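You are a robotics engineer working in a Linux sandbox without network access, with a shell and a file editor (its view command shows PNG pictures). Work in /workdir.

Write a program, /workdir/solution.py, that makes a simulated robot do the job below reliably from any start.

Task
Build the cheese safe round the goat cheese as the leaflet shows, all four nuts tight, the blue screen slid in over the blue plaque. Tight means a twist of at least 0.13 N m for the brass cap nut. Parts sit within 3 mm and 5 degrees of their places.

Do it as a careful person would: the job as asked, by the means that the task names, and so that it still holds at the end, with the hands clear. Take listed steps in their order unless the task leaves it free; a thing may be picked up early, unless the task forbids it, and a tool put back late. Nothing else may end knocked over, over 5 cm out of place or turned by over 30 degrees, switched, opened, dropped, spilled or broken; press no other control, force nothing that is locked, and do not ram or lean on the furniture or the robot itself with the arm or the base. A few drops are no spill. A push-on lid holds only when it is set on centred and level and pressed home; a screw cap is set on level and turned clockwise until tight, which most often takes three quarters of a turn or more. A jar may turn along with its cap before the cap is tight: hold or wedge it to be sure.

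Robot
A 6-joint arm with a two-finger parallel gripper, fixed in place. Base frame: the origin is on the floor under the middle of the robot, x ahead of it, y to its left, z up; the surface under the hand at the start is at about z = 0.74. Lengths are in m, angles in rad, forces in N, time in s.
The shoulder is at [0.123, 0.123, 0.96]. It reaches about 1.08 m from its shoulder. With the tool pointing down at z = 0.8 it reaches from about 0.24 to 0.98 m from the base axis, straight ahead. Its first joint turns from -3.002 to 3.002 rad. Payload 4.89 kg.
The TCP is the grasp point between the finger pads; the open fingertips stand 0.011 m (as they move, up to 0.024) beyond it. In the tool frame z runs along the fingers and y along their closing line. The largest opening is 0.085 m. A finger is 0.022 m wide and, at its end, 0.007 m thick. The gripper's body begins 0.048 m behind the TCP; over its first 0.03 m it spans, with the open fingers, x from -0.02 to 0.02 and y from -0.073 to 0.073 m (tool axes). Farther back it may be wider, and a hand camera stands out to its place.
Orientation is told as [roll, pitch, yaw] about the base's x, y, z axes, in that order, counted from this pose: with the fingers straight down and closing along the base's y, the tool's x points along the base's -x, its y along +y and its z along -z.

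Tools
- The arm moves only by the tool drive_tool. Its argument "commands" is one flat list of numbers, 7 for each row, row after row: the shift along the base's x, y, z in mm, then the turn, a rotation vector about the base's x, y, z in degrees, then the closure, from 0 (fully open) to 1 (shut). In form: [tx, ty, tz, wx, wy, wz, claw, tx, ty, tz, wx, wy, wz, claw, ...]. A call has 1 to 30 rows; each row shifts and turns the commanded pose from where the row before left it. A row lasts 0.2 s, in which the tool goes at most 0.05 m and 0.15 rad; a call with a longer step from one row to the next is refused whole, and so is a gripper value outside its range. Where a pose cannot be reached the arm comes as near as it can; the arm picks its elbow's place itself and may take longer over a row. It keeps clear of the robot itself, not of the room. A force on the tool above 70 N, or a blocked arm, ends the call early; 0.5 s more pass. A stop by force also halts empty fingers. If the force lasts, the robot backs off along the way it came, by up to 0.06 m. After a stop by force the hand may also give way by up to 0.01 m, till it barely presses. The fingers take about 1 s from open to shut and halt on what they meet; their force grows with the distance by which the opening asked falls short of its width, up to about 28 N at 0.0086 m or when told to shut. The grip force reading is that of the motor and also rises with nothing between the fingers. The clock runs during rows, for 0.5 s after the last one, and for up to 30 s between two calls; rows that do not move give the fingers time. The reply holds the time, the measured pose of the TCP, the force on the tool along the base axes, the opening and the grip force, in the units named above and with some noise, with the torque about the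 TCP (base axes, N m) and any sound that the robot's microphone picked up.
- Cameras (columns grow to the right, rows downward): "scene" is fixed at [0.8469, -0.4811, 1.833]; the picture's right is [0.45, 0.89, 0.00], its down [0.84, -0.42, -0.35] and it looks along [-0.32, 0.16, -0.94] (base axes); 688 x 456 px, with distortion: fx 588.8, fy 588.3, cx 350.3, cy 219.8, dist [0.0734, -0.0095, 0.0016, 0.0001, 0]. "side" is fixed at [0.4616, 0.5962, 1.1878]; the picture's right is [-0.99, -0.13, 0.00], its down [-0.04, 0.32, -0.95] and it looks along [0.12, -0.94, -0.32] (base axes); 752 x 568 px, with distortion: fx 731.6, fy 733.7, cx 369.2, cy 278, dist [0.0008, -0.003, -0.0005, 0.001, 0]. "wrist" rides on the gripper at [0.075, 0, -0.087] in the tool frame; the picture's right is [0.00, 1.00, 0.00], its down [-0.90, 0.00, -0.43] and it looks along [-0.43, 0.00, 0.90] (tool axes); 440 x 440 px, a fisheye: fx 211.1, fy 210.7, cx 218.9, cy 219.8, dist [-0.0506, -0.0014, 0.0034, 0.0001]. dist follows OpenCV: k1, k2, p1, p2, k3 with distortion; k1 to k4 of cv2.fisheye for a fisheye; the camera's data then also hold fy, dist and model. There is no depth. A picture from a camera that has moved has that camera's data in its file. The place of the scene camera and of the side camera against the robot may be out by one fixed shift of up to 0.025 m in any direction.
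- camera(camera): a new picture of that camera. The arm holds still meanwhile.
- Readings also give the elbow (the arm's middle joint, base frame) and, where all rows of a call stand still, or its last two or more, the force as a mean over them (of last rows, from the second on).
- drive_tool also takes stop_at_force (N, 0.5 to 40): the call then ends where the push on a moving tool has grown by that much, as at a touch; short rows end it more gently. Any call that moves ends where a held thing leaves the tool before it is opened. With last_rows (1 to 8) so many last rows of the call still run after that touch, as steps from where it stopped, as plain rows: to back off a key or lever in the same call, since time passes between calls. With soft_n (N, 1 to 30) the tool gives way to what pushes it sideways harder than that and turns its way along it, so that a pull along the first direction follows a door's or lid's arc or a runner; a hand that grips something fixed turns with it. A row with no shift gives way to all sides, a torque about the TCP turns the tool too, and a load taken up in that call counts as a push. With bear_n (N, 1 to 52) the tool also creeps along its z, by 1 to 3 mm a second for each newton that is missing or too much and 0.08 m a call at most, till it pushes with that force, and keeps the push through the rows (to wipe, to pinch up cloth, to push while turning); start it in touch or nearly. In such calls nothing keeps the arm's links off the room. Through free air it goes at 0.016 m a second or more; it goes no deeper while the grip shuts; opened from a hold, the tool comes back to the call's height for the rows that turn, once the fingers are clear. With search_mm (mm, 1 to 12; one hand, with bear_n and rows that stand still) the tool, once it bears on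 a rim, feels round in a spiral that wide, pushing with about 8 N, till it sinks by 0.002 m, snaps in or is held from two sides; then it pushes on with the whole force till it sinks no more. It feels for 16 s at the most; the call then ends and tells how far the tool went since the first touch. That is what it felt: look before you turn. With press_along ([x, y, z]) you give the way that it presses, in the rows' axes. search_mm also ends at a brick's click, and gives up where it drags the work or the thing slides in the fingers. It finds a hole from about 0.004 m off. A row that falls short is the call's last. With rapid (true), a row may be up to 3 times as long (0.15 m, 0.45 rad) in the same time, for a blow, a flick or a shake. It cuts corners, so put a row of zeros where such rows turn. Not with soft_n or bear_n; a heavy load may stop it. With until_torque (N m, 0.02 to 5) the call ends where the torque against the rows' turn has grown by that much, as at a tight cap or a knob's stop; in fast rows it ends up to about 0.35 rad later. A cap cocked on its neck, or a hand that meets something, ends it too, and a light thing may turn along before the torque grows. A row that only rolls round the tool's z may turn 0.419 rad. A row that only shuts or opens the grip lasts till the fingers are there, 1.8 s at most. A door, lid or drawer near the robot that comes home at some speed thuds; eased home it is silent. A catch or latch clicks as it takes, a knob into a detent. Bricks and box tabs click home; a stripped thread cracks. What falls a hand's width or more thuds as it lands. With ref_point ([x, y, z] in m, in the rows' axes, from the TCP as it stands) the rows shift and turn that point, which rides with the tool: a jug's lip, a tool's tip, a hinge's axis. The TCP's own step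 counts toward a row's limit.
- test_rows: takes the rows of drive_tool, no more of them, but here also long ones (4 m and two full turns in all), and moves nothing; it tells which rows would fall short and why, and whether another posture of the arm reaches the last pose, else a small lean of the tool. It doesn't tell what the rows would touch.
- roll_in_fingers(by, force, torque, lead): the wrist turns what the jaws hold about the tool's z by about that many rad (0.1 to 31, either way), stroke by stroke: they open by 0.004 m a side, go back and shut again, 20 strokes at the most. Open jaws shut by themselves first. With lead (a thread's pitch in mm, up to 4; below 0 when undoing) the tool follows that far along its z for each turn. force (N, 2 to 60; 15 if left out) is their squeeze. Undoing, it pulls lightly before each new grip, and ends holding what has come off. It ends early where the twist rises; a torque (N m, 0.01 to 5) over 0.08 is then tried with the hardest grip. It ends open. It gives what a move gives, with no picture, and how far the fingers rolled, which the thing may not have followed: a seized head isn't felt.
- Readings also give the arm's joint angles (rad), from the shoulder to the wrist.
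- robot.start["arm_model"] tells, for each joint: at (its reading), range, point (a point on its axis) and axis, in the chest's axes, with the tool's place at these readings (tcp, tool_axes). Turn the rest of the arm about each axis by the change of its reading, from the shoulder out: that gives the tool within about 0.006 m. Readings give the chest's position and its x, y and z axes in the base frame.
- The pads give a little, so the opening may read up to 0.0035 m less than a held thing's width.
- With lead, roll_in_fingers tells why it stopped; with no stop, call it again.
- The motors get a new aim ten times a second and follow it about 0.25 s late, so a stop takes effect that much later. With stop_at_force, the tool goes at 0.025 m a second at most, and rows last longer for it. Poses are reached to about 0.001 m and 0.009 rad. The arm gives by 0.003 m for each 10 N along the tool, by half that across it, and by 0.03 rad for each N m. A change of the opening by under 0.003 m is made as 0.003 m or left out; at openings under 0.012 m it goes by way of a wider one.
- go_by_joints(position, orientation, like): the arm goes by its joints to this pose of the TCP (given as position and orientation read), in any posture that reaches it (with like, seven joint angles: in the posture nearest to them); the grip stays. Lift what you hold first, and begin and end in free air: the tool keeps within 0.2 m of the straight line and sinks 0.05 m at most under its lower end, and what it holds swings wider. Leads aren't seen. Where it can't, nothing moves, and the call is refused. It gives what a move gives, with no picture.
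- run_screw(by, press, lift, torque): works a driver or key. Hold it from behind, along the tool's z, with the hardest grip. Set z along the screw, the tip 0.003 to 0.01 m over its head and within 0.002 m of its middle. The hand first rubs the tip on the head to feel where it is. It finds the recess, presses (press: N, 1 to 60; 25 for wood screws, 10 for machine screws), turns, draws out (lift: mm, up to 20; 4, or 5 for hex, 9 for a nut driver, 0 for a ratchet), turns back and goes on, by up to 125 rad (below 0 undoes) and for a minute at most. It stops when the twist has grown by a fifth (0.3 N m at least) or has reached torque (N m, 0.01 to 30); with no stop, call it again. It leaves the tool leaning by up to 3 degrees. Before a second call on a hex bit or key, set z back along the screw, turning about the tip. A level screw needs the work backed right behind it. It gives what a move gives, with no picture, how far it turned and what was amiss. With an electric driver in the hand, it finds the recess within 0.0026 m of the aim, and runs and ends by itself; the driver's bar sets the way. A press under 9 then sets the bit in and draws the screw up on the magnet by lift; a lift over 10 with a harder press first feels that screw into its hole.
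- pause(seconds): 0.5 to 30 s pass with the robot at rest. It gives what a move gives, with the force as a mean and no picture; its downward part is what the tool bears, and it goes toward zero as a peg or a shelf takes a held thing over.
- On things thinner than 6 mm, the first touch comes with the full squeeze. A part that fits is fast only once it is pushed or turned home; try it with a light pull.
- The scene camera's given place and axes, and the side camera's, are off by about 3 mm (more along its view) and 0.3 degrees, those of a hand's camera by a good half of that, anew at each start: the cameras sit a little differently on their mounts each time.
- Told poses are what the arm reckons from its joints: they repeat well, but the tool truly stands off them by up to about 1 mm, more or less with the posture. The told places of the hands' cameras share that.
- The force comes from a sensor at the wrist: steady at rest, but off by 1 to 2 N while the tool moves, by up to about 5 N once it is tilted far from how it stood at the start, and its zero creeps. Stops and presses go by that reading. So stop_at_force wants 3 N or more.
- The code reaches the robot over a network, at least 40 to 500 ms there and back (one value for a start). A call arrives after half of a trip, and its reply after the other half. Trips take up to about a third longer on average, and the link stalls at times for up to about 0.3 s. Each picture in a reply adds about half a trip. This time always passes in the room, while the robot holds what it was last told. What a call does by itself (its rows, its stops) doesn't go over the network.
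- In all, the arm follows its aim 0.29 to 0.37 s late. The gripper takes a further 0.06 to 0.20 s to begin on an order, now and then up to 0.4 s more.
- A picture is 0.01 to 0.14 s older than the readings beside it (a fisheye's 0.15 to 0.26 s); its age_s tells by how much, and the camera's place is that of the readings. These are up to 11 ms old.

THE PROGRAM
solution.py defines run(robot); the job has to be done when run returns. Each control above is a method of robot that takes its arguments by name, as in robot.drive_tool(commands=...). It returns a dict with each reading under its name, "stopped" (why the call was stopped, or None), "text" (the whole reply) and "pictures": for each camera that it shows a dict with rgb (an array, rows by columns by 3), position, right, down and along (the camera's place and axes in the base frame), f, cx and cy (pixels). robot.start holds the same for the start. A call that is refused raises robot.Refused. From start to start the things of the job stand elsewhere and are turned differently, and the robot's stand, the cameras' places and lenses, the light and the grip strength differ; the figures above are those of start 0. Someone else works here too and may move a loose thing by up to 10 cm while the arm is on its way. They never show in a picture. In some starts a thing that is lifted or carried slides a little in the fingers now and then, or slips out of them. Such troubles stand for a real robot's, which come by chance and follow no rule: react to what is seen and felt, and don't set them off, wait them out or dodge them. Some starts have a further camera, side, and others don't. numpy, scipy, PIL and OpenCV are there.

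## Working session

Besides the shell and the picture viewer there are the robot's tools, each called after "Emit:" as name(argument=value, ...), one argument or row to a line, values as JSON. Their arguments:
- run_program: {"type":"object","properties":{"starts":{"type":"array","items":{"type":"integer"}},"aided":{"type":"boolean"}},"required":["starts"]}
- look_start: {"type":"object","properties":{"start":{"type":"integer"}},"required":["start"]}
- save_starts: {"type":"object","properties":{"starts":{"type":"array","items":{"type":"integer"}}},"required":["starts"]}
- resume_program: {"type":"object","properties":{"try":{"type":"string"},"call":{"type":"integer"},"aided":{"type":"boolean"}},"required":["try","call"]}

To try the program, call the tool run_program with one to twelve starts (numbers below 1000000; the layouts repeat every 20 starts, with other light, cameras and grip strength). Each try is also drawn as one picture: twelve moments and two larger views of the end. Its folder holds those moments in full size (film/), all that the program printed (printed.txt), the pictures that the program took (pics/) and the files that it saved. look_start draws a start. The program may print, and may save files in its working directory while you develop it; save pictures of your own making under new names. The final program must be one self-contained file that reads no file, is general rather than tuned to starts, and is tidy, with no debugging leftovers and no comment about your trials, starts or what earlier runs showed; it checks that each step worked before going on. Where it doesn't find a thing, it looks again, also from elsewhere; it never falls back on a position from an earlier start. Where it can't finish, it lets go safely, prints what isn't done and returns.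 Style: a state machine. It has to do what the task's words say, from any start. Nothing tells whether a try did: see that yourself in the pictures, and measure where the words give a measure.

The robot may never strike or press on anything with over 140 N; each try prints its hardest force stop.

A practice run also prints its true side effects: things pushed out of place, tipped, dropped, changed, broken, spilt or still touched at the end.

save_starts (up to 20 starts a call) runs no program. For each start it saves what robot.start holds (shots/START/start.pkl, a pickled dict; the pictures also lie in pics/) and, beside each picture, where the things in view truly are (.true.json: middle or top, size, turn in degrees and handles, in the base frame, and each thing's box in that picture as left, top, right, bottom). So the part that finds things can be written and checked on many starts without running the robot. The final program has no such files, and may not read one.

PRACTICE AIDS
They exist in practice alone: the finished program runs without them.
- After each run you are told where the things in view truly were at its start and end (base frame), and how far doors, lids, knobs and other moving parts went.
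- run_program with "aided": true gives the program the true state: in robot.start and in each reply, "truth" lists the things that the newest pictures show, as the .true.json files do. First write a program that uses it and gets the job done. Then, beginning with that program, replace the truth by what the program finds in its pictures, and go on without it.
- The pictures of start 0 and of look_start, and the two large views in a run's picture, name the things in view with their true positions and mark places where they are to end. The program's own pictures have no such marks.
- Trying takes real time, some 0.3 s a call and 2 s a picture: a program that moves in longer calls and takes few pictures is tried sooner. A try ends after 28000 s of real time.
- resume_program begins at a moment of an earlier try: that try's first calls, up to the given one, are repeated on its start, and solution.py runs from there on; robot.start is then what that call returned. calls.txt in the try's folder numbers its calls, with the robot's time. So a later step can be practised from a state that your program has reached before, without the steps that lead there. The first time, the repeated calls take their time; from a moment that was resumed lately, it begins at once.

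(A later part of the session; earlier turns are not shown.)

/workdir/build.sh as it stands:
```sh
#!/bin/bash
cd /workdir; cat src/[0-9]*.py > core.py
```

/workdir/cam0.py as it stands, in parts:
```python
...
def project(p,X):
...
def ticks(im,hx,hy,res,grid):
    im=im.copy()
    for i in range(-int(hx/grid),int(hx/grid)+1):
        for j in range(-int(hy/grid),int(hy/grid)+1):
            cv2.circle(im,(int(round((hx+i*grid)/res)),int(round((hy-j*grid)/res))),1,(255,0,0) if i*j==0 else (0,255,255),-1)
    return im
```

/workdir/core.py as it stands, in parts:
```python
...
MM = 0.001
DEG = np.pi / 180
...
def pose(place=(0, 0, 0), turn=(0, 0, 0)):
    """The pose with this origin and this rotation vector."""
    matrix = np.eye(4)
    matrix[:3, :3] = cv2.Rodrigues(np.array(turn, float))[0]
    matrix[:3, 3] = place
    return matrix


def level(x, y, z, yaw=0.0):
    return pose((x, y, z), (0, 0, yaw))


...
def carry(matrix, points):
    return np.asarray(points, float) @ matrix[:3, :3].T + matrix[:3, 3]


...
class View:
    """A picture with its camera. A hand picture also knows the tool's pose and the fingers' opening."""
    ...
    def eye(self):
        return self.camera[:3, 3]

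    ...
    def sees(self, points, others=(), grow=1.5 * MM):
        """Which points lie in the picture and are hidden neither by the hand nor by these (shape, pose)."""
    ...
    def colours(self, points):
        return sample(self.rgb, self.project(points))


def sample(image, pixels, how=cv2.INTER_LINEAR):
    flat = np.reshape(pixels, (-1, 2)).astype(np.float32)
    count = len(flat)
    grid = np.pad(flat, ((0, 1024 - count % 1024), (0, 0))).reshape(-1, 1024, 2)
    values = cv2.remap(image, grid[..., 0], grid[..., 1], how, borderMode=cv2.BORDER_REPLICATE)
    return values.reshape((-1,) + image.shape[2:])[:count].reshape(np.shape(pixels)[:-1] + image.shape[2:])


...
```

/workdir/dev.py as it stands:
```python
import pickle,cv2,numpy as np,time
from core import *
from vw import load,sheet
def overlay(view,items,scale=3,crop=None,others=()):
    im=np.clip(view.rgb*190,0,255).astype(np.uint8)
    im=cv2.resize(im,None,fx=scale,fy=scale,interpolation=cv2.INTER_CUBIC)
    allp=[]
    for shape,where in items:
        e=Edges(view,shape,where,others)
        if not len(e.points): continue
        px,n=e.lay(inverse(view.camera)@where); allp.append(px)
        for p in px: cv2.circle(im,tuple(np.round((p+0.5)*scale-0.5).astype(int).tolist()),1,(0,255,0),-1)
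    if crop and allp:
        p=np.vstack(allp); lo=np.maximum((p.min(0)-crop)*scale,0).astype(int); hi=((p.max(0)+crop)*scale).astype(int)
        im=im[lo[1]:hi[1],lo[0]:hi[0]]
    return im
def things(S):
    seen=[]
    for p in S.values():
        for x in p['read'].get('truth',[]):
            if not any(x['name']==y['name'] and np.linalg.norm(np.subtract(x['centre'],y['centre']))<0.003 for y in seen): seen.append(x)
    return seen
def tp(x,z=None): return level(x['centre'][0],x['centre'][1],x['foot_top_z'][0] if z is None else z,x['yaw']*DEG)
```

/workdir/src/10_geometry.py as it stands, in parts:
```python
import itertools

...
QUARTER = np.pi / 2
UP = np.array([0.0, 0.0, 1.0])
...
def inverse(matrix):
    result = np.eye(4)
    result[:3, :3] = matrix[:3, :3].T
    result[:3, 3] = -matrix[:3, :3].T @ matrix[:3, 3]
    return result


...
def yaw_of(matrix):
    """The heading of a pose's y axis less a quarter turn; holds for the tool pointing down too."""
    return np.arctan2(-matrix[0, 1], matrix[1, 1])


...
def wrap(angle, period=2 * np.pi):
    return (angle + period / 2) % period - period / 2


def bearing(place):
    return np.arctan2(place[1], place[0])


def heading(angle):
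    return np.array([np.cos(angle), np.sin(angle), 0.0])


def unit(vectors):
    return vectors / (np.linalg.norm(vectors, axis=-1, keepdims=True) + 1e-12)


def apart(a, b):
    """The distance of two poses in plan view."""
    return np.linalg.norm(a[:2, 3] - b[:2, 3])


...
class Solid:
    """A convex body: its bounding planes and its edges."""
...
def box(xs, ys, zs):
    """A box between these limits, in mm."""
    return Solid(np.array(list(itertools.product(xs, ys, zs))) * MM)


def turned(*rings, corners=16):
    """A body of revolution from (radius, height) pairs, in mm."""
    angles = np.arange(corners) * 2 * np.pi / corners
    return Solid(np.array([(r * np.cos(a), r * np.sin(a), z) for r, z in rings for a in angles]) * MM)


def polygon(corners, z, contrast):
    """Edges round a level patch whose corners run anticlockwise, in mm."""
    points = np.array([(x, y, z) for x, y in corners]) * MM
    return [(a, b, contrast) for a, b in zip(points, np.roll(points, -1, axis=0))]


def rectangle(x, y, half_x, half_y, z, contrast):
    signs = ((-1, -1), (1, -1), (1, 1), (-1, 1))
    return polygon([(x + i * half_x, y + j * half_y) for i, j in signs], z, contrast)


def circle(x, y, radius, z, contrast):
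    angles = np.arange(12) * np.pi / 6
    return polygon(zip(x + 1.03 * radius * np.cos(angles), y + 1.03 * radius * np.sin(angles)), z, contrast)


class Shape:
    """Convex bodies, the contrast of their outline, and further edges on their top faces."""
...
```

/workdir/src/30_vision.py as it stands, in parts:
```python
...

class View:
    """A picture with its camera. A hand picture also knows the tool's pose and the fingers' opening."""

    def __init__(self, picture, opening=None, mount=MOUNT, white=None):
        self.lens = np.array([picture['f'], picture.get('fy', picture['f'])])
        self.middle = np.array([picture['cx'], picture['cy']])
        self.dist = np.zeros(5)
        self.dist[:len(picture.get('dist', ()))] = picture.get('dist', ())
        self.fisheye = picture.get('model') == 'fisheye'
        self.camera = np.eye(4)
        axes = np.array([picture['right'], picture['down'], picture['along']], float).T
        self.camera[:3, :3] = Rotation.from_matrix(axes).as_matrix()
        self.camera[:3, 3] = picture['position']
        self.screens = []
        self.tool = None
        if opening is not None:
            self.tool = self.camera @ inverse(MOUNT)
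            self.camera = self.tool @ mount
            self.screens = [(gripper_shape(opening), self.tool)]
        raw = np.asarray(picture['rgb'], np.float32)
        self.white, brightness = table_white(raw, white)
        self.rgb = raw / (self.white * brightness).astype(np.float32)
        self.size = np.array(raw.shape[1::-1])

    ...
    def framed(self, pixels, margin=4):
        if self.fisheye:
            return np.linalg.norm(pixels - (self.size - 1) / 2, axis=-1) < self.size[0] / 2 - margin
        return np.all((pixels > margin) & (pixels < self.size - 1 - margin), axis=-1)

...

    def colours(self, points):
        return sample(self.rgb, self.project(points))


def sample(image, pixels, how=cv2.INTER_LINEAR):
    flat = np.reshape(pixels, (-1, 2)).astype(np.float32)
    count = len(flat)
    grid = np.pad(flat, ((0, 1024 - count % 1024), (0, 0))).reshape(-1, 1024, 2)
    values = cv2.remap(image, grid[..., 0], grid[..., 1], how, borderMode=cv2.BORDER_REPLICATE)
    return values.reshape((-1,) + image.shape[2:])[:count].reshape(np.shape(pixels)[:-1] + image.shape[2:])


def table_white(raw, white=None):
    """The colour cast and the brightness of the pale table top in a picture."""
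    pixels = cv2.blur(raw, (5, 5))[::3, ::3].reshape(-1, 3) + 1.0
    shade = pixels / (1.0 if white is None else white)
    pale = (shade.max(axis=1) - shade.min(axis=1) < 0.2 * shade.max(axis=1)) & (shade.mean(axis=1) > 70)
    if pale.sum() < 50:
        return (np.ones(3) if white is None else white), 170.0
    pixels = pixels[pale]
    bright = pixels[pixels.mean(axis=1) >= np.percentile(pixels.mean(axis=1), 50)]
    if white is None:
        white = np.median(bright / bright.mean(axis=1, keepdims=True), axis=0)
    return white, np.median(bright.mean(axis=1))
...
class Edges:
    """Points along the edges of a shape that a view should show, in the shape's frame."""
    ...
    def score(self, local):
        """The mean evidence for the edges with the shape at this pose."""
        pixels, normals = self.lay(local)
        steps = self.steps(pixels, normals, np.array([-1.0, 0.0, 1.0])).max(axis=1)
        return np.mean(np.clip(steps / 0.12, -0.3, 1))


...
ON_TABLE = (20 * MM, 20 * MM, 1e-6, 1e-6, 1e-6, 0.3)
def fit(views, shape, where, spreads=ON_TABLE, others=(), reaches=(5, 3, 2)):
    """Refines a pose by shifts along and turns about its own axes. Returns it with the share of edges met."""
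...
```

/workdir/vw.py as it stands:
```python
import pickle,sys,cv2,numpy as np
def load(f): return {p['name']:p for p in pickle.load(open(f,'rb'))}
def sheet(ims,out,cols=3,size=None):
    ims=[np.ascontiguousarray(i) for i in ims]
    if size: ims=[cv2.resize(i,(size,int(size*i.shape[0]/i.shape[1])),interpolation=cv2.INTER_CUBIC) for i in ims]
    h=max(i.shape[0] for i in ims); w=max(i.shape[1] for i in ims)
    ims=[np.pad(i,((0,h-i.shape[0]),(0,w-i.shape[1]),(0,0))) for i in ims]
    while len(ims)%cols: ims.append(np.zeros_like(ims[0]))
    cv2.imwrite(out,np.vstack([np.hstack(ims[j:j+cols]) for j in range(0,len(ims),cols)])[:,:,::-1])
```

```bash
cd /workdir; cat > t3.py <<'E'
from dev import *
np.set_printoptions(suppress=True,linewidth=200,precision=2)
st={}
for s in range(10):
    S=load(f'runs/004_start{s}/shots.pkl'); mount,base=pickle.load(open('cal004.pkl','rb'))[s]; T=things(S)
    g=lambda n:[tp(x) for x in T if x['name']==n]
    white=View(S['survey1'],0.085).white
    pts={'mat':carry(base,np.array([[20,20,17],[-20,10,17],[0,-30,17]])*MM),'base':carry(base,np.array([[70,0,16],[0,70,16],[-70,20,16],[20,-70,16]])*MM),
     'roof':carry(g('slotted roof board')[0],np.array([[70,0,8],[0,70,8],[-70,20,8],[20,-50,8]])*MM),
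     'posttop':np.vstack([carry(p,np.array([[-9,-9,124]])*MM) for p in g('grooved post')]),
     'bore':np.vstack([carry(p,np.array([[0,0,124]])*MM) for p in g('grooved post')]),
     'postmid':np.vstack([carry(p,np.array([[0,0,60]])*MM) for p in g('grooved post')]),
     'nut':np.vstack([carry(p,np.array([[0,0,12]])*MM) for p in g('brass cap nut')]),
     'cheese':carry(g('dry goat cheese')[0],np.array([[10,0,33],[-10,8,33],[0,-10,33]])*MM),
     'rail':np.vstack([carry(p,np.array([[0,0,119]])*MM) for p in g('fly screen')]),
     'blue':carry(g('blue sliding screen')[0],np.array([[0,0,150],[0,0,135]])*MM),
     'holder':carry(g('fly screen')[1],np.array([[0,19,27],[0,-19,27]])*MM),
     'table':carry(g('dry goat cheese')[0],np.array([[60,0,0],[-60,8,0],[0,-60,0],[0,60,0]])*MM),
     'floor':np.array([[0.3,0.1,0],[0.2,-0.3,0]])}
    for n,p in S.items():
        if n=='scene': continue
        v=View(p,0.085,mount,white)
        for k,P in pts.items():
            ok=v.sees(P)&(np.linalg.norm(P[:,:2]-v.eye[:2],axis=1)<0.6*(v.eye[2]-P[:,2]))
            if k=='floor': ok=v.sees(P)
            c=v.colours(P)[ok]+0.02
            st.setdefault(k,[]).extend(np.c_[c.mean(1),np.log(c[:,0]/c[:,1]),np.log(c[:,1]/c[:,2])])
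for k,v in st.items():
    v=np.array(v); print('%-8s'%k,len(v),'L',np.percentile(v[:,0],[2,15,50,85,98]),'a',np.percentile(v[:,1],[2,15,50,85,98]),'b',np.percentile(v[:,2],[2,15,50,85,98]))
E
python3 t3.py
```

```text
mat      245 L [0.75 0.77 0.81 0.86 0.92] a [0.1  0.1  0.11 0.11 0.12] b [0.37 0.38 0.4  0.41 0.44]
base     330 L [0.54 0.58 0.64 0.68 0.73] a [0.21 0.22 0.24 0.25 0.27] b [0.29 0.3  0.32 0.34 0.35]
roof     136 L [0.74 0.79 0.84 0.88 0.93] a [0.14 0.15 0.16 0.18 0.19] b [0.21 0.23 0.26 0.28 0.3 ]
posttop  101 L [0.49 0.54 0.61 0.68 0.74] a [0.22 0.23 0.25 0.26 0.27] b [0.31 0.34 0.36 0.38 0.4 ]
bore     104 L [0.04 0.07 0.16 0.27 0.44] a [0.23 0.29 0.39 0.55 1.06] b [0.1  0.37 0.59 1.06 1.49]
postmid  164 L [0.19 0.3  0.4  0.54 0.63] a [0.16 0.21 0.25 0.27 0.31] b [0.16 0.27 0.34 0.38 0.46]
nut      120 L [0.43 0.61 0.73 0.83 0.93] a [0.15 0.19 0.21 0.24 0.27] b [0.62 0.72 0.83 0.89 1.02]
cheese   56 L [0.87 0.92 1.01 1.11 1.15] a [0.   0.02 0.03 0.03 0.04] b [0.03 0.06 0.07 0.08 0.09]
rail     65 L [0.63 0.7  0.81 0.91 1.04] a [0.12 0.13 0.15 0.17 0.18] b [0.17 0.2  0.23 0.25 0.27]
blue     37 L [0.25 0.3  0.37 0.53 0.61] a [-0.4  -0.37 -0.3  -0.21 -0.18] b [-0.51 -0.48 -0.44 -0.38 -0.34]
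holder   59 L [0.2  0.23 0.28 0.39 0.82] a [0.08 0.13 0.21 0.24 0.28] b [0.06 0.13 0.16 0.22 0.3 ]
table    82 L [0.78 0.87 0.96 1.01 1.07] a [-0.01 -0.    0.    0.01  0.02] b [-0.01 -0.    0.    0.01  0.04]
floor    350 L [0.32 0.45 0.7  0.99 1.06] a [-0.01 -0.    0.13  0.24  0.26] b [-0.01 -0.    0.14  0.35  0.42]
```

```bash
cd /workdir; cat > t4.py <<'E'
from dev import *
from cam0 import ticks
ims=[]
for s,n in ((3,'survey1'),(9,'survey1')):
    S=load(f'runs/004_start{s}/shots.pkl'); mount,base=pickle.load(open('cal004.pkl','rb'))[s]; T=things(S)
    L=tp([x for x in T if x['name']=='leaflet'][0])
    v=View(pickle.load(open(f'shots/{s}/start.pkl','rb'))['pictures']['side']) if s==9 else View(S[n],0.085,mount)
    W=L@level(0,-0.094,0)@pose(turn=(-35*DEG,0,0))@level(0,0,0.16)
    hx,hz,res=0.23,0.18,0.0005
    xs=np.arange(-hx,hx+1e-9,res); zs=np.arange(hz,-hz-1e-9,-res)
    X=np.stack(np.broadcast_arrays(xs[None],0*xs[None],zs[:,None]),-1)
    ims.append(ticks(np.clip(sample(v.rgb,v.project(carry(W,X)),cv2.INTER_CUBIC)*200,0,255).astype(np.uint8),hx,hz,res,0.02))
sheet(ims,'v/a.png',2)
E
python3 t4.py
```

```text
(no output)
```

View /workdir/v/a.png

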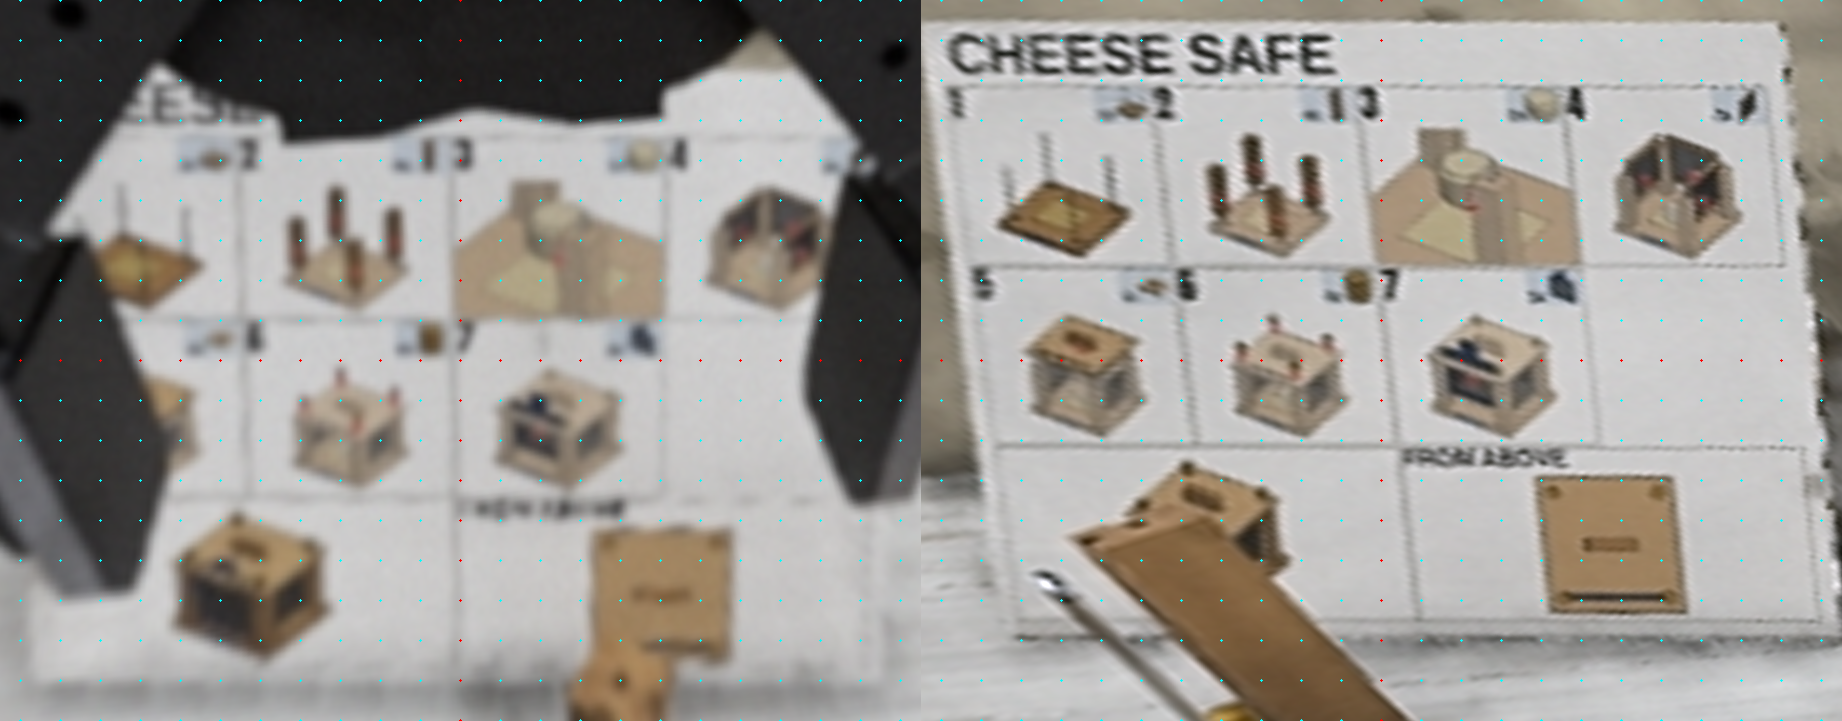

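```bash
cd /workdir; cat > src/20_parts.py <<'E'

# ---------------------------------------------------------------- the kit (mm, each part from the middle of its underside)

TABLE = 0.741
PITCH = 80
CORNERS = ((-1, -1), (1, -1), (1, 1), (-1, 1))
RACK_SLOTS = (-57, -19, 19, 57)

BOARD = box((-104, 104), (-104, 104), (0, 16))
RODS = [box((i * PITCH - 2.5, i * PITCH + 2.5), (j * PITCH - 2.5, j * PITCH + 2.5), (16, 154)) for i, j in CORNERS]
BASE = Shape([BOARD], 'wood', rectangle(0, 0, 50.1, 50.1, 16.8, 'straw'))
BASE_WITH_RODS = Shape([BOARD] + RODS)

POST_TOP = ((-15, -15), (15, -15), (15, -4), (10.5, -4), (10.5, 4), (15, 4),
            (15, 15), (4, 15), (4, 10.5), (-4, 10.5), (-4, 15), (-15, 15))
POST_BODY = [box((-15, 15), (-15, 15), (0, 124))]
POST_BLANK = Shape(POST_BODY, 'wood', circle(0, 0, 3.4, 124, 'dark') + rectangle(0, 0, 15, 15, 124, 'any'))
POST = Shape(POST_BODY, 'wood', circle(0, 0, 3.4, 124, 'dark') * 2 + polygon(POST_TOP, 124, 'any'))

PANE = box((-68.5, 68.5), (-3, 3), (0, 119))
TAB = box((-24, 24), (-3, 3), (119, 158))
FLY_SCREEN = Shape([PANE], None, rectangle(0, 0, 68.5, 3, 119, 'wood'))
BLUE_SCREEN = Shape([PANE, TAB], None, rectangle(0, 0, 68.5, 3, 119, 'blue') + rectangle(0, 0, 14, 3, 158, 'blue')[::2])
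RACK = Shape([box((-80, 80), (-75, 75), (0, 32))], 'dark')

HANDLE = Solid([(i * x * MM, j * 9 * MM, z * MM) for i, j in CORNERS for x, z in ((38, 8), (33, 31), (28, 35))])
ROOF_SLOT = rectangle(0, -PITCH, 69.5, 4, 8, 'dark')
ROOF = Shape([box((-102, 102), (-102, 102), (0, 8)), HANDLE], 'wood', ROOF_SLOT)

NUT = Shape([turned((9.2, 0), (9.2, 18), (5, 20.4), (1, 21))], 'brass')
CHEESE = Shape([turned((24, 0), (26.5, 4), (26.5, 29), (24, 32.5))], 'wood')
LEAFLET = Shape([Solid([(x * MM, y * MM, z * MM) for x in (-212, 212) for y, z in ((-96, 0), (97, 0), (92, 266))])])


# ---------------------------------------------------------------- the hand (tool frame)

MOUNT = pose((0.0751, 0, -0.0872)) @ pose(turn=(0, -0.4444, 0)) @ pose(turn=(0, 0, QUARTER))
WIDEST = 0.085


def fingertip(opening):
    """How far the fingertips stand beyond the TCP at this opening."""
    return -0.033 + np.sqrt(0.057 ** 2 - (opening / 2 - 0.006) ** 2)


def gripper_shape(opening):
    return gripper_of(round(opening / MM))


@functools.cache
def gripper_of(millimetres):
    half, tip = millimetres / 2, fingertip(millimetres * MM) / MM

    def plate(side, half_x, outline):
        return Solid([(x * MM, side * y * MM, z * MM) for y, z in outline for x in (-half_x, half_x)])

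    solids = [box((-20, 20), (-40, 40), (-100, -46))]
    for side in (-1, 1):
        solids += [
            plate(side, 11, [(half, tip), (half + 7, tip), (half + 13, tip - 7), (half + 13, tip - 42), (half, tip - 42)]),
            plate(side, 19.5, [(half + 1, tip - 38), (half + 13, tip - 38), (19, -70), (6, -70)]),
            plate(side, 14, [(half + 13, tip - 42), (half + 28, tip - 43), (61 + half / 3.5, -62 - half / 3),
                             (61 + half / 3.5, -95), (30, -95)])]
    return Shape(solids)


WRIST = Shape([turned((39, -98), (45, -240)), box((-55, -30), (-17, 17), (-125, -80)), box((38, 97), (-14, 14), (-125, -81))])
E
sed -i 's/^import itertools/import functools\nimport itertools/' src/10_geometry.py
python3 - <<'E'
s=open('/workdir/src/30_vision.py').read()
s=s.replace('''    def colours(self, points):
        return sample(self.rgb, self.project(points))
''','''    def colours(self, points):
        return sample(self.rgb, self.project(points))

    @functools.cached_property
    def clear(self):
        """The pixels that show the room, not the hand or what it holds."""
        grid = np.dstack(np.meshgrid(np.arange(self.size[0]), np.arange(self.size[1])))
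        mask = self.framed(grid).astype(np.uint8)
        shares = np.linspace(0, 1, 7)[:, None, None]
        for shape, where in self.screens:
            for solid in shape.solids:
                points = solid.ends[:, 0] * shares + solid.ends[:, 1] * (1 - shares)
                pixels = self.project(carry(where, points.reshape(-1, 3)))
                cv2.fillConvexPoly(mask, cv2.convexHull(pixels.astype(np.int32)), 0)
        return cv2.erode(mask, np.ones((7, 7), np.uint8)).astype(np.float32)

    def map_of(self, kind):
        """For each pixel, how much it looks like this kind of surface, from 0 to 1."""
        if kind not in self.maps:
            red, green, blue = np.moveaxis(cv2.GaussianBlur(self.rgb, (0, 0), 0.7) + 0.02, 2, 0)
            self.maps[kind] = SURFACES[kind]((red + green + blue) / 3, np.log(red / green), np.log(green / blue))
        return self.maps[kind]
''')
s=s.replace('''        self.screens = []
''','''        self.screens, self.maps = [], {}
''')
s=s.replace('''

class View:''','''

def within(values, low, high, soft):
    return np.clip(0.5 + np.minimum(values - low, high - values) / soft, 0, 1)


# Surfaces by brightness (the table's is 1) and the logarithms of red over green and green over blue.
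SURFACES = {
    'light': lambda light, a, b: light,
    'table': lambda light, a, b: within(a, -0.05, 0.045, 0.03) * within(b, -0.06, 0.04, 0.03) * within(light, 0.45, 9, 0.1),
    'straw': lambda light, a, b: within(a, 0.03, 0.17, 0.04) * within(b, 0.31, 0.56, 0.06) * within(light, 0.5, 9, 0.1),
    'wood': lambda light, a, b: within(a, 0.09, 0.5, 0.05) * within(b - a, -0.06, 0.26, 0.08) * within(b, 0.14, 9, 0.06),
    'oak': lambda light, a, b: within(a, 0.185, 0.5, 0.05) * within(b - a, -0.03, 0.26, 0.08) * within(light, 0.25, 9, 0.1),
    'pine': lambda light, a, b: within(a, 0.09, 0.21, 0.04) * within(b - a, 0.01, 0.2, 0.06) * within(light, 0.55, 9, 0.15),
    'brass': lambda light, a, b: within(a, 0.05, 0.4, 0.05) * within(b - a, 0.4, 9, 0.16) * within(light, 0.25, 9, 0.1),
    'blue': lambda light, a, b: within(a + b, -9, -0.22, 0.15) * within(light, 0.08, 9, 0.04),
    'dark': lambda light, a, b: within(light, -9, 0.45, 0.15),
    'rind': lambda light, a, b: within(a, -0.01, 0.07, 0.03) * within(b, 0.035, 0.16, 0.03) * within(light, 0.6, 9, 0.1),
    'print': lambda light, a, b: np.maximum(within(a + b, 0.12, 9, 0.08), within(light, -9, 0.5, 0.1)),
}


class View:''')
open('/workdir/src/30_vision.py','w').write(s)
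E
cat > src/40_detect.py <<'E'


# ---------------------------------------------------------------- finding things

def surface(views, kind, points):
    """How much these points look like a kind of surface, from -1 to 1, and 0 where no view shows them."""
    total, weight = 0.0, 0.01
    for view in views:
        pixels = view.project(points)
        steepness = np.clip(unit(view.eye - points)[..., 2], 0, 1)
        trust = sample(view.clear, pixels) * view.framed(pixels) * steepness ** 4
        total = total + trust * (2 * sample(view.map_of(kind), pixels) - 1)
        weight = weight + trust
    return (total / weight).astype(np.float32)


def plan_grid(centre, half, step, z):
    offsets = np.arange(-round(half / step), round(half / step) + 1) * step
    xs, ys = np.meshgrid(centre[0] + offsets, centre[1] + offsets, indexing='ij')
    return np.dstack([xs, ys, np.full_like(xs, z)])


def peaks(scores, least, spacing):
    """The indices of the local maxima above a level, best first."""
    found = np.argwhere((scores == ndimage.maximum_filter(scores, 2 * spacing + 1)) & (scores > least))
    kept = []
    for index in sorted(map(tuple, found), key=lambda index: -scores[index]):
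        if all(np.hypot(index[0] - i, index[1] - j) > spacing for i, j in kept):
            kept.append(index)
    return kept


def spots(xs, ys):
    return np.array(list(itertools.product(xs, ys)), float)


def ring(radius, count=12):
    return np.array([radius * heading(angle)[:2] for angle in np.arange(count) * 2 * np.pi / count])


def frame(half, count=4):
    side = spots(np.linspace(-half, half, count + 1)[:-1], [-half])
    return np.vstack([side @ level(0, 0, 0, k * QUARTER)[:2, :2].T for k in range(4)])


def search(views, probes, centre, half, floor, step, yaws=(0.0,), least=0.5):
    """Slides and turns a pattern over the table. Returns (score, pose) pairs, best first.

    A probe is (kind of surface, height in mm, spots in mm, weight); a negative weight asks for anything else.
    """
    margin = int(max(np.linalg.norm(probe[2], axis=1).max() for probe in probes) * MM / step) + 2
    size = 2 * round(half / step) + 1
    maps = [surface(views, kind, plan_grid(centre, (size // 2 + margin) * step, step, floor + z * MM))
            for kind, z, _, _ in probes]
    best, best_yaw = np.full((size, size), -9.0, np.float32), np.zeros((size, size))
    for yaw in yaws:
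        scores = np.zeros((size, size), np.float32)
        for values, (_, _, places, weight) in zip(maps, probes):
            cells = np.round(places @ level(0, 0, 0, yaw)[:2, :2].T * MM / step).astype(int) + margin
            scores += sum(values[i:i + size, j:j + size] for i, j in cells) * np.float32(weight / len(cells))
        best_yaw[scores > best] = yaw
        best = np.maximum(best, scores)
    best = cv2.GaussianBlur(best, (0, 0), 0.7) / sum(abs(probe[3]) for probe in probes)
    grid = plan_grid(centre, size // 2 * step, step, floor)
    return [(best[index], level(*grid[index], best_yaw[index])) for index in peaks(best, least, int(0.014 / step) + 1)]


def turns(degrees, period=360):
    return np.arange(0, period, degrees) * DEG


def nearest_view(views, where):
    """The view that looks most steeply down on a place that it shows."""
    point = where[:3, 3] + UP * 0.02
    return max(views, key=lambda view: unit(view.eye - point)[2] + view.sees(point[None])[0])


def find_base(views, centre, half, floor):
    """The base's pose, to within a quarter turn."""
    probes = [('straw', 17, frame(43), 2), ('straw', 17, frame(58), -1), ('oak', 16, frame(60), 1),
              ('oak', 16, frame(97, 6), 1), ('oak', 8, frame(116, 6), -0.5)]
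    for _, where in search(views, probes, centre, half, floor, 5 * MM, turns(5, 90), 0.45)[:1]:
        where, share = fit([nearest_view(views, where)], BASE, where, reaches=(7, 5, 3, 2))
        if share > 0.5:
            return where
    return None


def find_roof(views, centre, half, floor):
    probes = [('pine', 8, frame(96, 6), 2), ('pine', 8, frame(58), 1), ('pine', 8, frame(110, 6), -1)]
    for _, where in search(views, probes, centre, half, floor, 5 * MM, turns(4, 90), 0.45)[:1]:
        view = nearest_view(views, where)
        where, _ = fit([view], Shape(ROOF.solids[:1], 'wood'), where, reaches=(8, 5, 3, 2))
        slot = np.array([(x, -PITCH, 8) for x in range(-60, 61, 10)]) * MM
        sides = [where @ level(0, 0, 0, k * QUARTER) for k in range(4)]
        marks = [surface(views, 'pine', carry(side, slot)).mean() for side in sides]
        where, share = fit([view], ROOF, sides[np.argmin(marks)], reaches=(3, 2))
        if share > 0.5 and np.sort(marks)[1] - min(marks) > 0.4:
            return where
    return None


def rack_slot(rack, slot):
    return rack @ level(0, RACK_SLOTS[slot] * MM, 5 * MM)


def find_rack(views, centre, half, floor, filled):
    """The rack's pose; filled tells which slots hold a screen, the last one being the blue screen's."""
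    rails = range(-60, 61, 15)
    probes = [('dark', 32, np.vstack([frame(70), frame(40)]), 2), ('dark', 16, frame(92), -1)]
    if any(filled[:3]):
        probes.append(('pine', 124, spots(rails, [y for y, full in zip(RACK_SLOTS[:3], filled) if full]), 1.5))
    if filled[3]:
        probes += [('blue', 121, spots(rails, RACK_SLOTS[3:]), 1), ('blue', 155, spots((-15, 0, 15), RACK_SLOTS[3:]), 0.5)]
    for _, where in search(views, probes, centre, half, floor, 5 * MM, turns(6), 0.1)[:1]:
        yaws = yaw_of(where) + np.arange(-8, 9) * DEG
        for _, where in search(views, probes, where[:3, 3], 0.014, floor, 2 * MM, yaws, 0.3)[:1]:
            return where
    return None


def find_leaflet(views, centre, half, floor):
    probes = []
    for up, drawn, blank, weight in ((45, (-118, -101, -84, 80, 103, 126), (-180, -155, -45, 25, 45, 160, 185), 2),
                                     (125, (-155, -52, 52), (-103, 103, 135, 165), 1),
                                     (205, (-155, -52, 25, 52, 80, 155), (-108,), 0.5)):
        y, z = -94 + up * np.cos(55 * DEG), up * np.sin(55 * DEG)
        probes += [('print', z, spots(drawn, (y - 7, y + 7)), weight), ('table', z, spots(blank, (y - 7, y + 7)), weight)]
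    yaws = bearing(centre) - QUARTER + np.arange(-48, 49, 4) * DEG
    found = search(views, probes, centre, half, floor, 8 * MM, yaws, 0.55)
    return found[0][1] if found else None


def find_nuts(views, centre, half, floor):
    probes = [('brass', 13, np.vstack([ring(4, 6), [(0, 0)]]), 2), ('brass', 13, ring(18), -1)]
    found = []
    for _, where in search(views, probes, centre, half, floor, 2.5 * MM, least=0.3)[:8]:
        where, share = fit([nearest_view(views, where)], NUT, where, ON_TABLE[:5] + (1e-6,), reaches=(4, 3, 2))
        if share > 0.5:
            found.append(where)
    return found


def find_cheese(views, centre, half, floor, ground='table'):
    probes = [('rind', 32, np.vstack([ring(10, 6), ring(20)]), 2), (ground, 10, ring(40, 16), 1)]
    for _, where in search(views, probes, centre, half, floor, 3 * MM, least=0.45)[:1]:
        return where
    return None


def find_bores(view, centre, half, floor):
    """Dark dots in oak at the height of a standing post's top."""
    step = 1.25 * MM
    grid = plan_grid(centre, half, step, floor + 124 * MM)
    pixels = view.project(grid)
    light, oak = sample(view.map_of('light'), pixels), sample(view.map_of('oak'), pixels)
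    radius = np.hypot(*np.mgrid[-8:9, -8:9]) * step
    core, rim = (zone.astype(np.float32) / zone.sum() for zone in (radius < 2.1 * MM, (radius > 6 * MM) & (radius < 9.5 * MM)))
    darkest_rim = cv2.erode(light, (rim > 0).astype(np.uint8))
    scores = (1 - cv2.filter2D(light, -1, core) / np.maximum(darkest_rim, 0.05)) * cv2.filter2D(oak, -1, rim) ** 2
    scores *= sample(view.clear, pixels) * view.framed(pixels) * (unit(view.eye - grid)[..., 2] > 0.55)
    return [level(*grid[index][:2], floor) for index in peaks(scores, 0.1, 12)[:16]]


def groove_turn(views, where):
    """Turns a post's pose so that the grooves face its x and y. Returns it and how clear that is."""
    marks = []
    for side in (where @ level(0, 0, 0, k * QUARTER) for k in range(4)):
        groove = carry(side, np.array([(x, y, 124) for x in (12, 13.5) for y in (-2, 0, 2)]) * MM)
        beside = carry(side, np.array([(12.5, -8.5, 124), (12.5, 8.5, 124), (8, 0, 124)]) * MM)
        marks.append(np.mean([np.linalg.norm(np.log(view.colours(groove) + 0.05) - np.log(view.colours(beside) + 0.05).mean(axis=0),
                                             axis=1).mean() for view in views]))
    pairs = [min(marks[k], marks[(k + 1) % 4]) - max(marks[(k + 2) % 4], marks[(k + 3) % 4]) for k in range(4)]
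    return where @ level(0, 0, 0, np.argmax(pairs) * QUARTER), max(pairs)


def fit_post(view, where):
    """A standing post's pose from its bore's place. Returns it, the share of edges met and how clear its grooves are."""
    options = [where @ level(0, 0, 0, yaw) for yaw in turns(6, 90)]
    top = Shape(POST_BODY, None, rectangle(0, 0, 15, 15, 124, 'any'))
    sets = [Edges(view, top, option) for option in options]
    scores = [edges.score(inverse(view.camera) @ option) if len(edges.points) > 5 else -1 for edges, option in zip(sets, options)]
    where, _ = fit([view], POST_BLANK, options[np.argmax(scores)], reaches=(3, 2))
    where, clarity = groove_turn([view], where)
    where, share = fit([view], POST, where, reaches=(2,))
    return where, share, clarity


def find_posts(views, centre, half, floor):
    """The poses of the standing posts."""
    body = np.array([(x, y, z) for x, y in ring(7, 4) for z in (25, 50, 75, 100, 122)]) * MM
    found = []
    for where in [bore for view in views for bore in find_bores(view, centre, half, floor)]:
        points = carry(where, body)
        showing = [view for view in views if view.sees(points).all()]
        if not showing or any(apart(where, other) < 0.02 for other in found):
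            continue
        if min(sample(view.map_of('wood'), view.project(points)).mean() for view in showing) > 0.7:
            where, share, _ = fit_post(nearest_view(showing, where), where)
            if share > 0.55:
                found.append(where)
    return found
E
./build.sh; cat > t5.py <<'E'
from dev import *
import sys
np.set_printoptions(suppress=True,linewidth=200,precision=1)
def err(w,t,per=360):
    if w is None: return 'NONE'
    d=(w[:2,3]-t[:2,3])*1000; return '%.1f/%.1f'%(np.linalg.norm(d),np.degrees(wrap(yaw_of(w)-yaw_of(t),per*DEG)))
def errs(ws,ts,per=360):
    return [err(w,min(ts,key=lambda t:apart(w,t)),per) for w in ws]
for s in range(10):
    S=load(f'runs/004_start{s}/shots.pkl'); mount,base=pickle.load(open('cal004.pkl','rb'))[s]; T=things(S)
    g=lambda n:[tp(x) for x in T if x['name']==n]
    white=View(S['first'],0.085).white
    V=lambda n:View(S[n],0.085,mount,white)
    vs=[V('survey%d'%k) for k in range(3)]; c=base[:3,3]; F=0.74; t0=time.time()
    print(s,'base1',err(find_base([View(S['first'],0.085)],[0.5,-0.1],0.6,F),base,90),'scene',err(find_base([View(S['scene'])],[0.5,-0.1],0.6,F),base,90),
      'roof',err(find_roof(vs,c,0.6,F),g('slotted roof board')[0]),'rack',err(find_rack(vs,c,0.6,F,[1]*4),g('screen holder')[0]@level(0,0,0,QUARTER)),
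      'leaf',err(find_leaflet(vs,c+0.3*heading(bearing(c)),0.35,F),g('leaflet')[0]),'cheese',err(find_cheese(vs,c,0.65,F),g('dry goat cheese')[0],1e-3),
      'nuts',errs(find_nuts(vs,c,0.65,F),g('brass cap nut'),1e-3),'posts',errs(find_posts(vs,c,0.65,F),g('grooved post')),'%.1fs'%(time.time()-t0))
    r=[]
    for k in range(4):
        v=V('post%d'%k); ws=find_posts([v],v.eye,0.14,F); w=min(ws,key=lambda w:apart(w,v.camera)); w,sh,cl=fit_post(v,w)
        r.append((errs([w],g('grooved post'))[0],len(ws),'%.2f %.2f'%(sh,cl)))
    v=V('rack'); v2=V('roof'); v3=V('cheese'); v4=V('nut0')
    print('   close',r,'rack',err(find_rack([v],v.eye,0.15,F,[1]*4),g('screen holder')[0]@level(0,0,0,QUARTER)),'roof',err(find_roof([v2],v2.eye,0.15,F),g('slotted roof board')[0]),
      'ch',err(find_cheese([v3],v3.eye,0.15,F),g('dry goat cheese')[0],1e-3),'nut',errs(find_nuts([v4],v4.eye,0.15,F),g('brass cap nut'),1e-3))
E
python3 t5.py
```

```text
0 base1 5.8/-0.0 scene 24.1/-0.2 roof 1.1/-0.3 rack 1.4/-0.0 leaf 5.0/-2.0 cheese 4.2/-0.0 nuts ['2.9/-0.0', '1.1/0.0', '2.9/0.0', '1.3/0.0'] posts ['1.1/-5.0', '2.1/-2.5', '2.0/-8.1'] 2.1s
   close [('0.3/-0.4', 1, '0.87 0.71'), ('0.6/-0.6', 2, '0.89 0.25'), ('0.6/0.1', 2, '0.96 0.54'), ('0.8/-0.5', 2, '0.90 0.08')] rack 0.8/-0.0 roof 1.4/-0.4 ch 2.8/-0.0 nut ['1.1/-0.0', '1.8/0.0']
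1 base1 1.4/-0.1 scene 11.4/0.2 roof 1.5/0.2 rack 3.7/0.0 leaf 9.1/-0.8 cheese 2.4/-0.0 nuts ['4.3/-0.0'] posts ['1.5/-2.2', '1.0/1.6', '1.2/-0.4', '0.4/-2.6'] 1.9s
   close [('0.9/-0.2', 4, '0.94 0.08'), ('1.2/-0.7', 4, '0.90 0.90'), ('0.3/-0.2', 3, '0.90 0.19'), ('0.7/-0.1', 4, '0.88 0.62')] rack 1.4/-1.0 roof 1.1/0.2 ch 2.1/-0.0 nut ['0.3/-0.0', '0.6/0.0']
2 base1 4.3/0.2 scene 23.0/-0.1 roof 0.7/0.0 rack 2.4/1.0 leaf 10.4/-6.1 cheese 3.4/-0.0 nuts ['3.3/-0.0', '2.1/0.0', '4.1/0.0', '4.1/0.0'] posts ['0.3/2.0', '2.0/1.9', '1.6/1.0'] 2.0s
   close [('1.2/-0.3', 2, '0.93 0.20'), ('0.6/0.4', 2, '0.79 0.28'), ('1.1/0.3', 2, '0.90 0.76'), ('0.9/1.3', 2, '0.90 0.77')] rack 3.6/-1.0 roof 0.9/-0.0 ch 3.5/-0.0 nut ['1.3/-0.0', '1.2/0.0']
3 base1 7.9/0.0 scene 13.3/-0.2 roof 0.4/-0.2 rack 2.1/-1.0 leaf 9.1/-0.4 cheese 3.5/-0.0 nuts ['3.5/0.0'] posts ['1.6/-0.6', '2.0/0.9', '1.0/5.1', '2.4/90.9'] 2.2s
   close [('1.1/-0.4', 1, '0.82 0.23'), ('0.7/0.2', 2, '0.73 0.75'), ('1.6/-0.9', 2, '0.79 0.50'), ('1.5/0.6', 1, '0.86 0.23')] rack 2.7/-1.0 roof 0.1/-0.3 ch 0.8/-0.0 nut ['1.7/0.0', '2.8/-0.0']
4 base1 1.6/0.1 scene 28.9/-0.2 roof 1.0/-0.3 rack 2.2/-0.0 leaf 14.3/-5.1 cheese 1.9/-0.0 nuts ['4.0/-0.0', '6.1/0.0'] posts ['1.5/2.4', '2.1/-1.9', '1.4/-0.5', '1.3/-2.2'] 2.3s
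   close [('2.0/-0.2', 1, '0.88 0.79'), ('1.2/-0.1', 1, '0.74 0.32'), ('1.4/0.5', 1, '0.89 0.51'), ('1.5/0.3', 1, '0.88 0.52')] rack 3.8/-0.0 roof 0.4/-0.0 ch 2.3/-0.0 nut ['2.1/0.0', '1.0/-0.0', '1.5/-0.0']
5 base1 3.3/0.1 scene 21.3/0.1 roof 1.3/0.4 rack 4.0/0.0 leaf 10.5/-1.4 cheese 2.5/0.0 nuts ['1.8/-0.0', '1.0/0.0'] posts ['2.0/2.3', '2.1/1.4', '2.8/4.3', '2.6/4.5'] 2.2s
   close [('0.7/-0.2', 2, '0.91 0.94'), ('1.6/0.3', 1, '0.96 0.40'), ('1.3/-1.3', 2, '0.88 0.79'), ('0.7/-1.2', 2, '0.91 0.49')] rack 1.0/2.0 roof 0.6/0.4 ch 1.7/0.0 nut ['0.7/-0.0']
6 base1 1.8/0.1 scene 20.9/0.1 roof 1.8/0.3 rack 2.5/1.0 leaf 6.2/2.1 cheese 6.7/0.0 nuts ['4.1/-0.0', '4.3/-0.0', '3.8/-0.0', '1.4/0.0'] posts ['1.3/-0.0', '0.5/-0.8', '1.2/-4.3', '1.3/2.0'] 2.4s
   close [('1.0/0.4', 2, '0.92 0.63'), ('1.7/-0.4', 3, '0.88 0.56'), ('1.0/0.0', 2, '0.94 0.30'), ('0.9/-1.5', 2, '0.95 0.87')] rack 2.3/1.0 roof 0.9/0.2 ch 2.2/0.0 nut ['1.6/0.0', '0.9/-0.0', '1.3/-0.0']
7 base1 4.6/-0.0 scene 20.6/0.0 roof 0.6/-0.0 rack 0.9/-0.0 leaf 12.0/2.5 cheese 4.8/-0.0 nuts ['4.8/-0.0', '4.7/0.0', '2.7/0.0'] posts ['2.0/-2.5', '0.6/2.0', '2.3/1.6', '2.5/-6.2'] 2.2s
   close [('2.1/-0.2', 2, '0.88 -0.05'), ('1.3/-1.7', 2, '0.88 0.96'), ('1.8/0.1', 1, '0.87 0.47'), ('1.4/-0.1', 2, '0.90 0.63')] rack 3.2/-0.0 roof 0.3/-0.1 ch 3.5/-0.0 nut ['2.9/-0.0', '1.8/0.0']
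8 base1 2.9/-0.0 scene 22.5/0.0 roof 1.6/-0.3 rack 5.0/1.0 leaf 6.8/-5.3 cheese 1.8/0.0 nuts ['3.9/-0.0', '4.6/0.0'] posts ['1.6/-1.7', '1.8/-1.8', '0.9/1.7', '1.8/0.3'] 2.2s
   close [('0.9/-0.4', 1, '0.87 0.66'), ('0.6/-0.2', 2, '0.92 0.68'), ('0.4/-0.1', 1, '0.92 0.47'), ('0.8/0.3', 1, '0.91 0.28')] rack 3.7/-0.0 roof 1.1/-0.2 ch 3.7/0.0 nut ['1.4/0.0', '1.5/-0.0', '1.8/0.0']
9 base1 1.4/0.2 scene 19.9/0.1 roof 0.7/0.0 rack 1.5/1.0 leaf 4.2/2.8 cheese 1.3/0.0 nuts ['1.2/0.0', '4.9/-0.0', '3.7/0.0'] posts ['0.9/1.1', '0.8/0.2', '2.3/2.8', '2.5/-6.3'] 2.2s
   close [('0.9/0.1', 1, '0.95 0.62'), ('0.5/0.2', 2, '0.94 0.32'), ('0.5/0.5', 1, '0.90 0.95'), ('0.2/-0.0', 1, '0.98 0.65')] rack 0.9/0.0 roof 0.3/0.0 ch 2.4/0.0 nut ['0.2/0.0']
```

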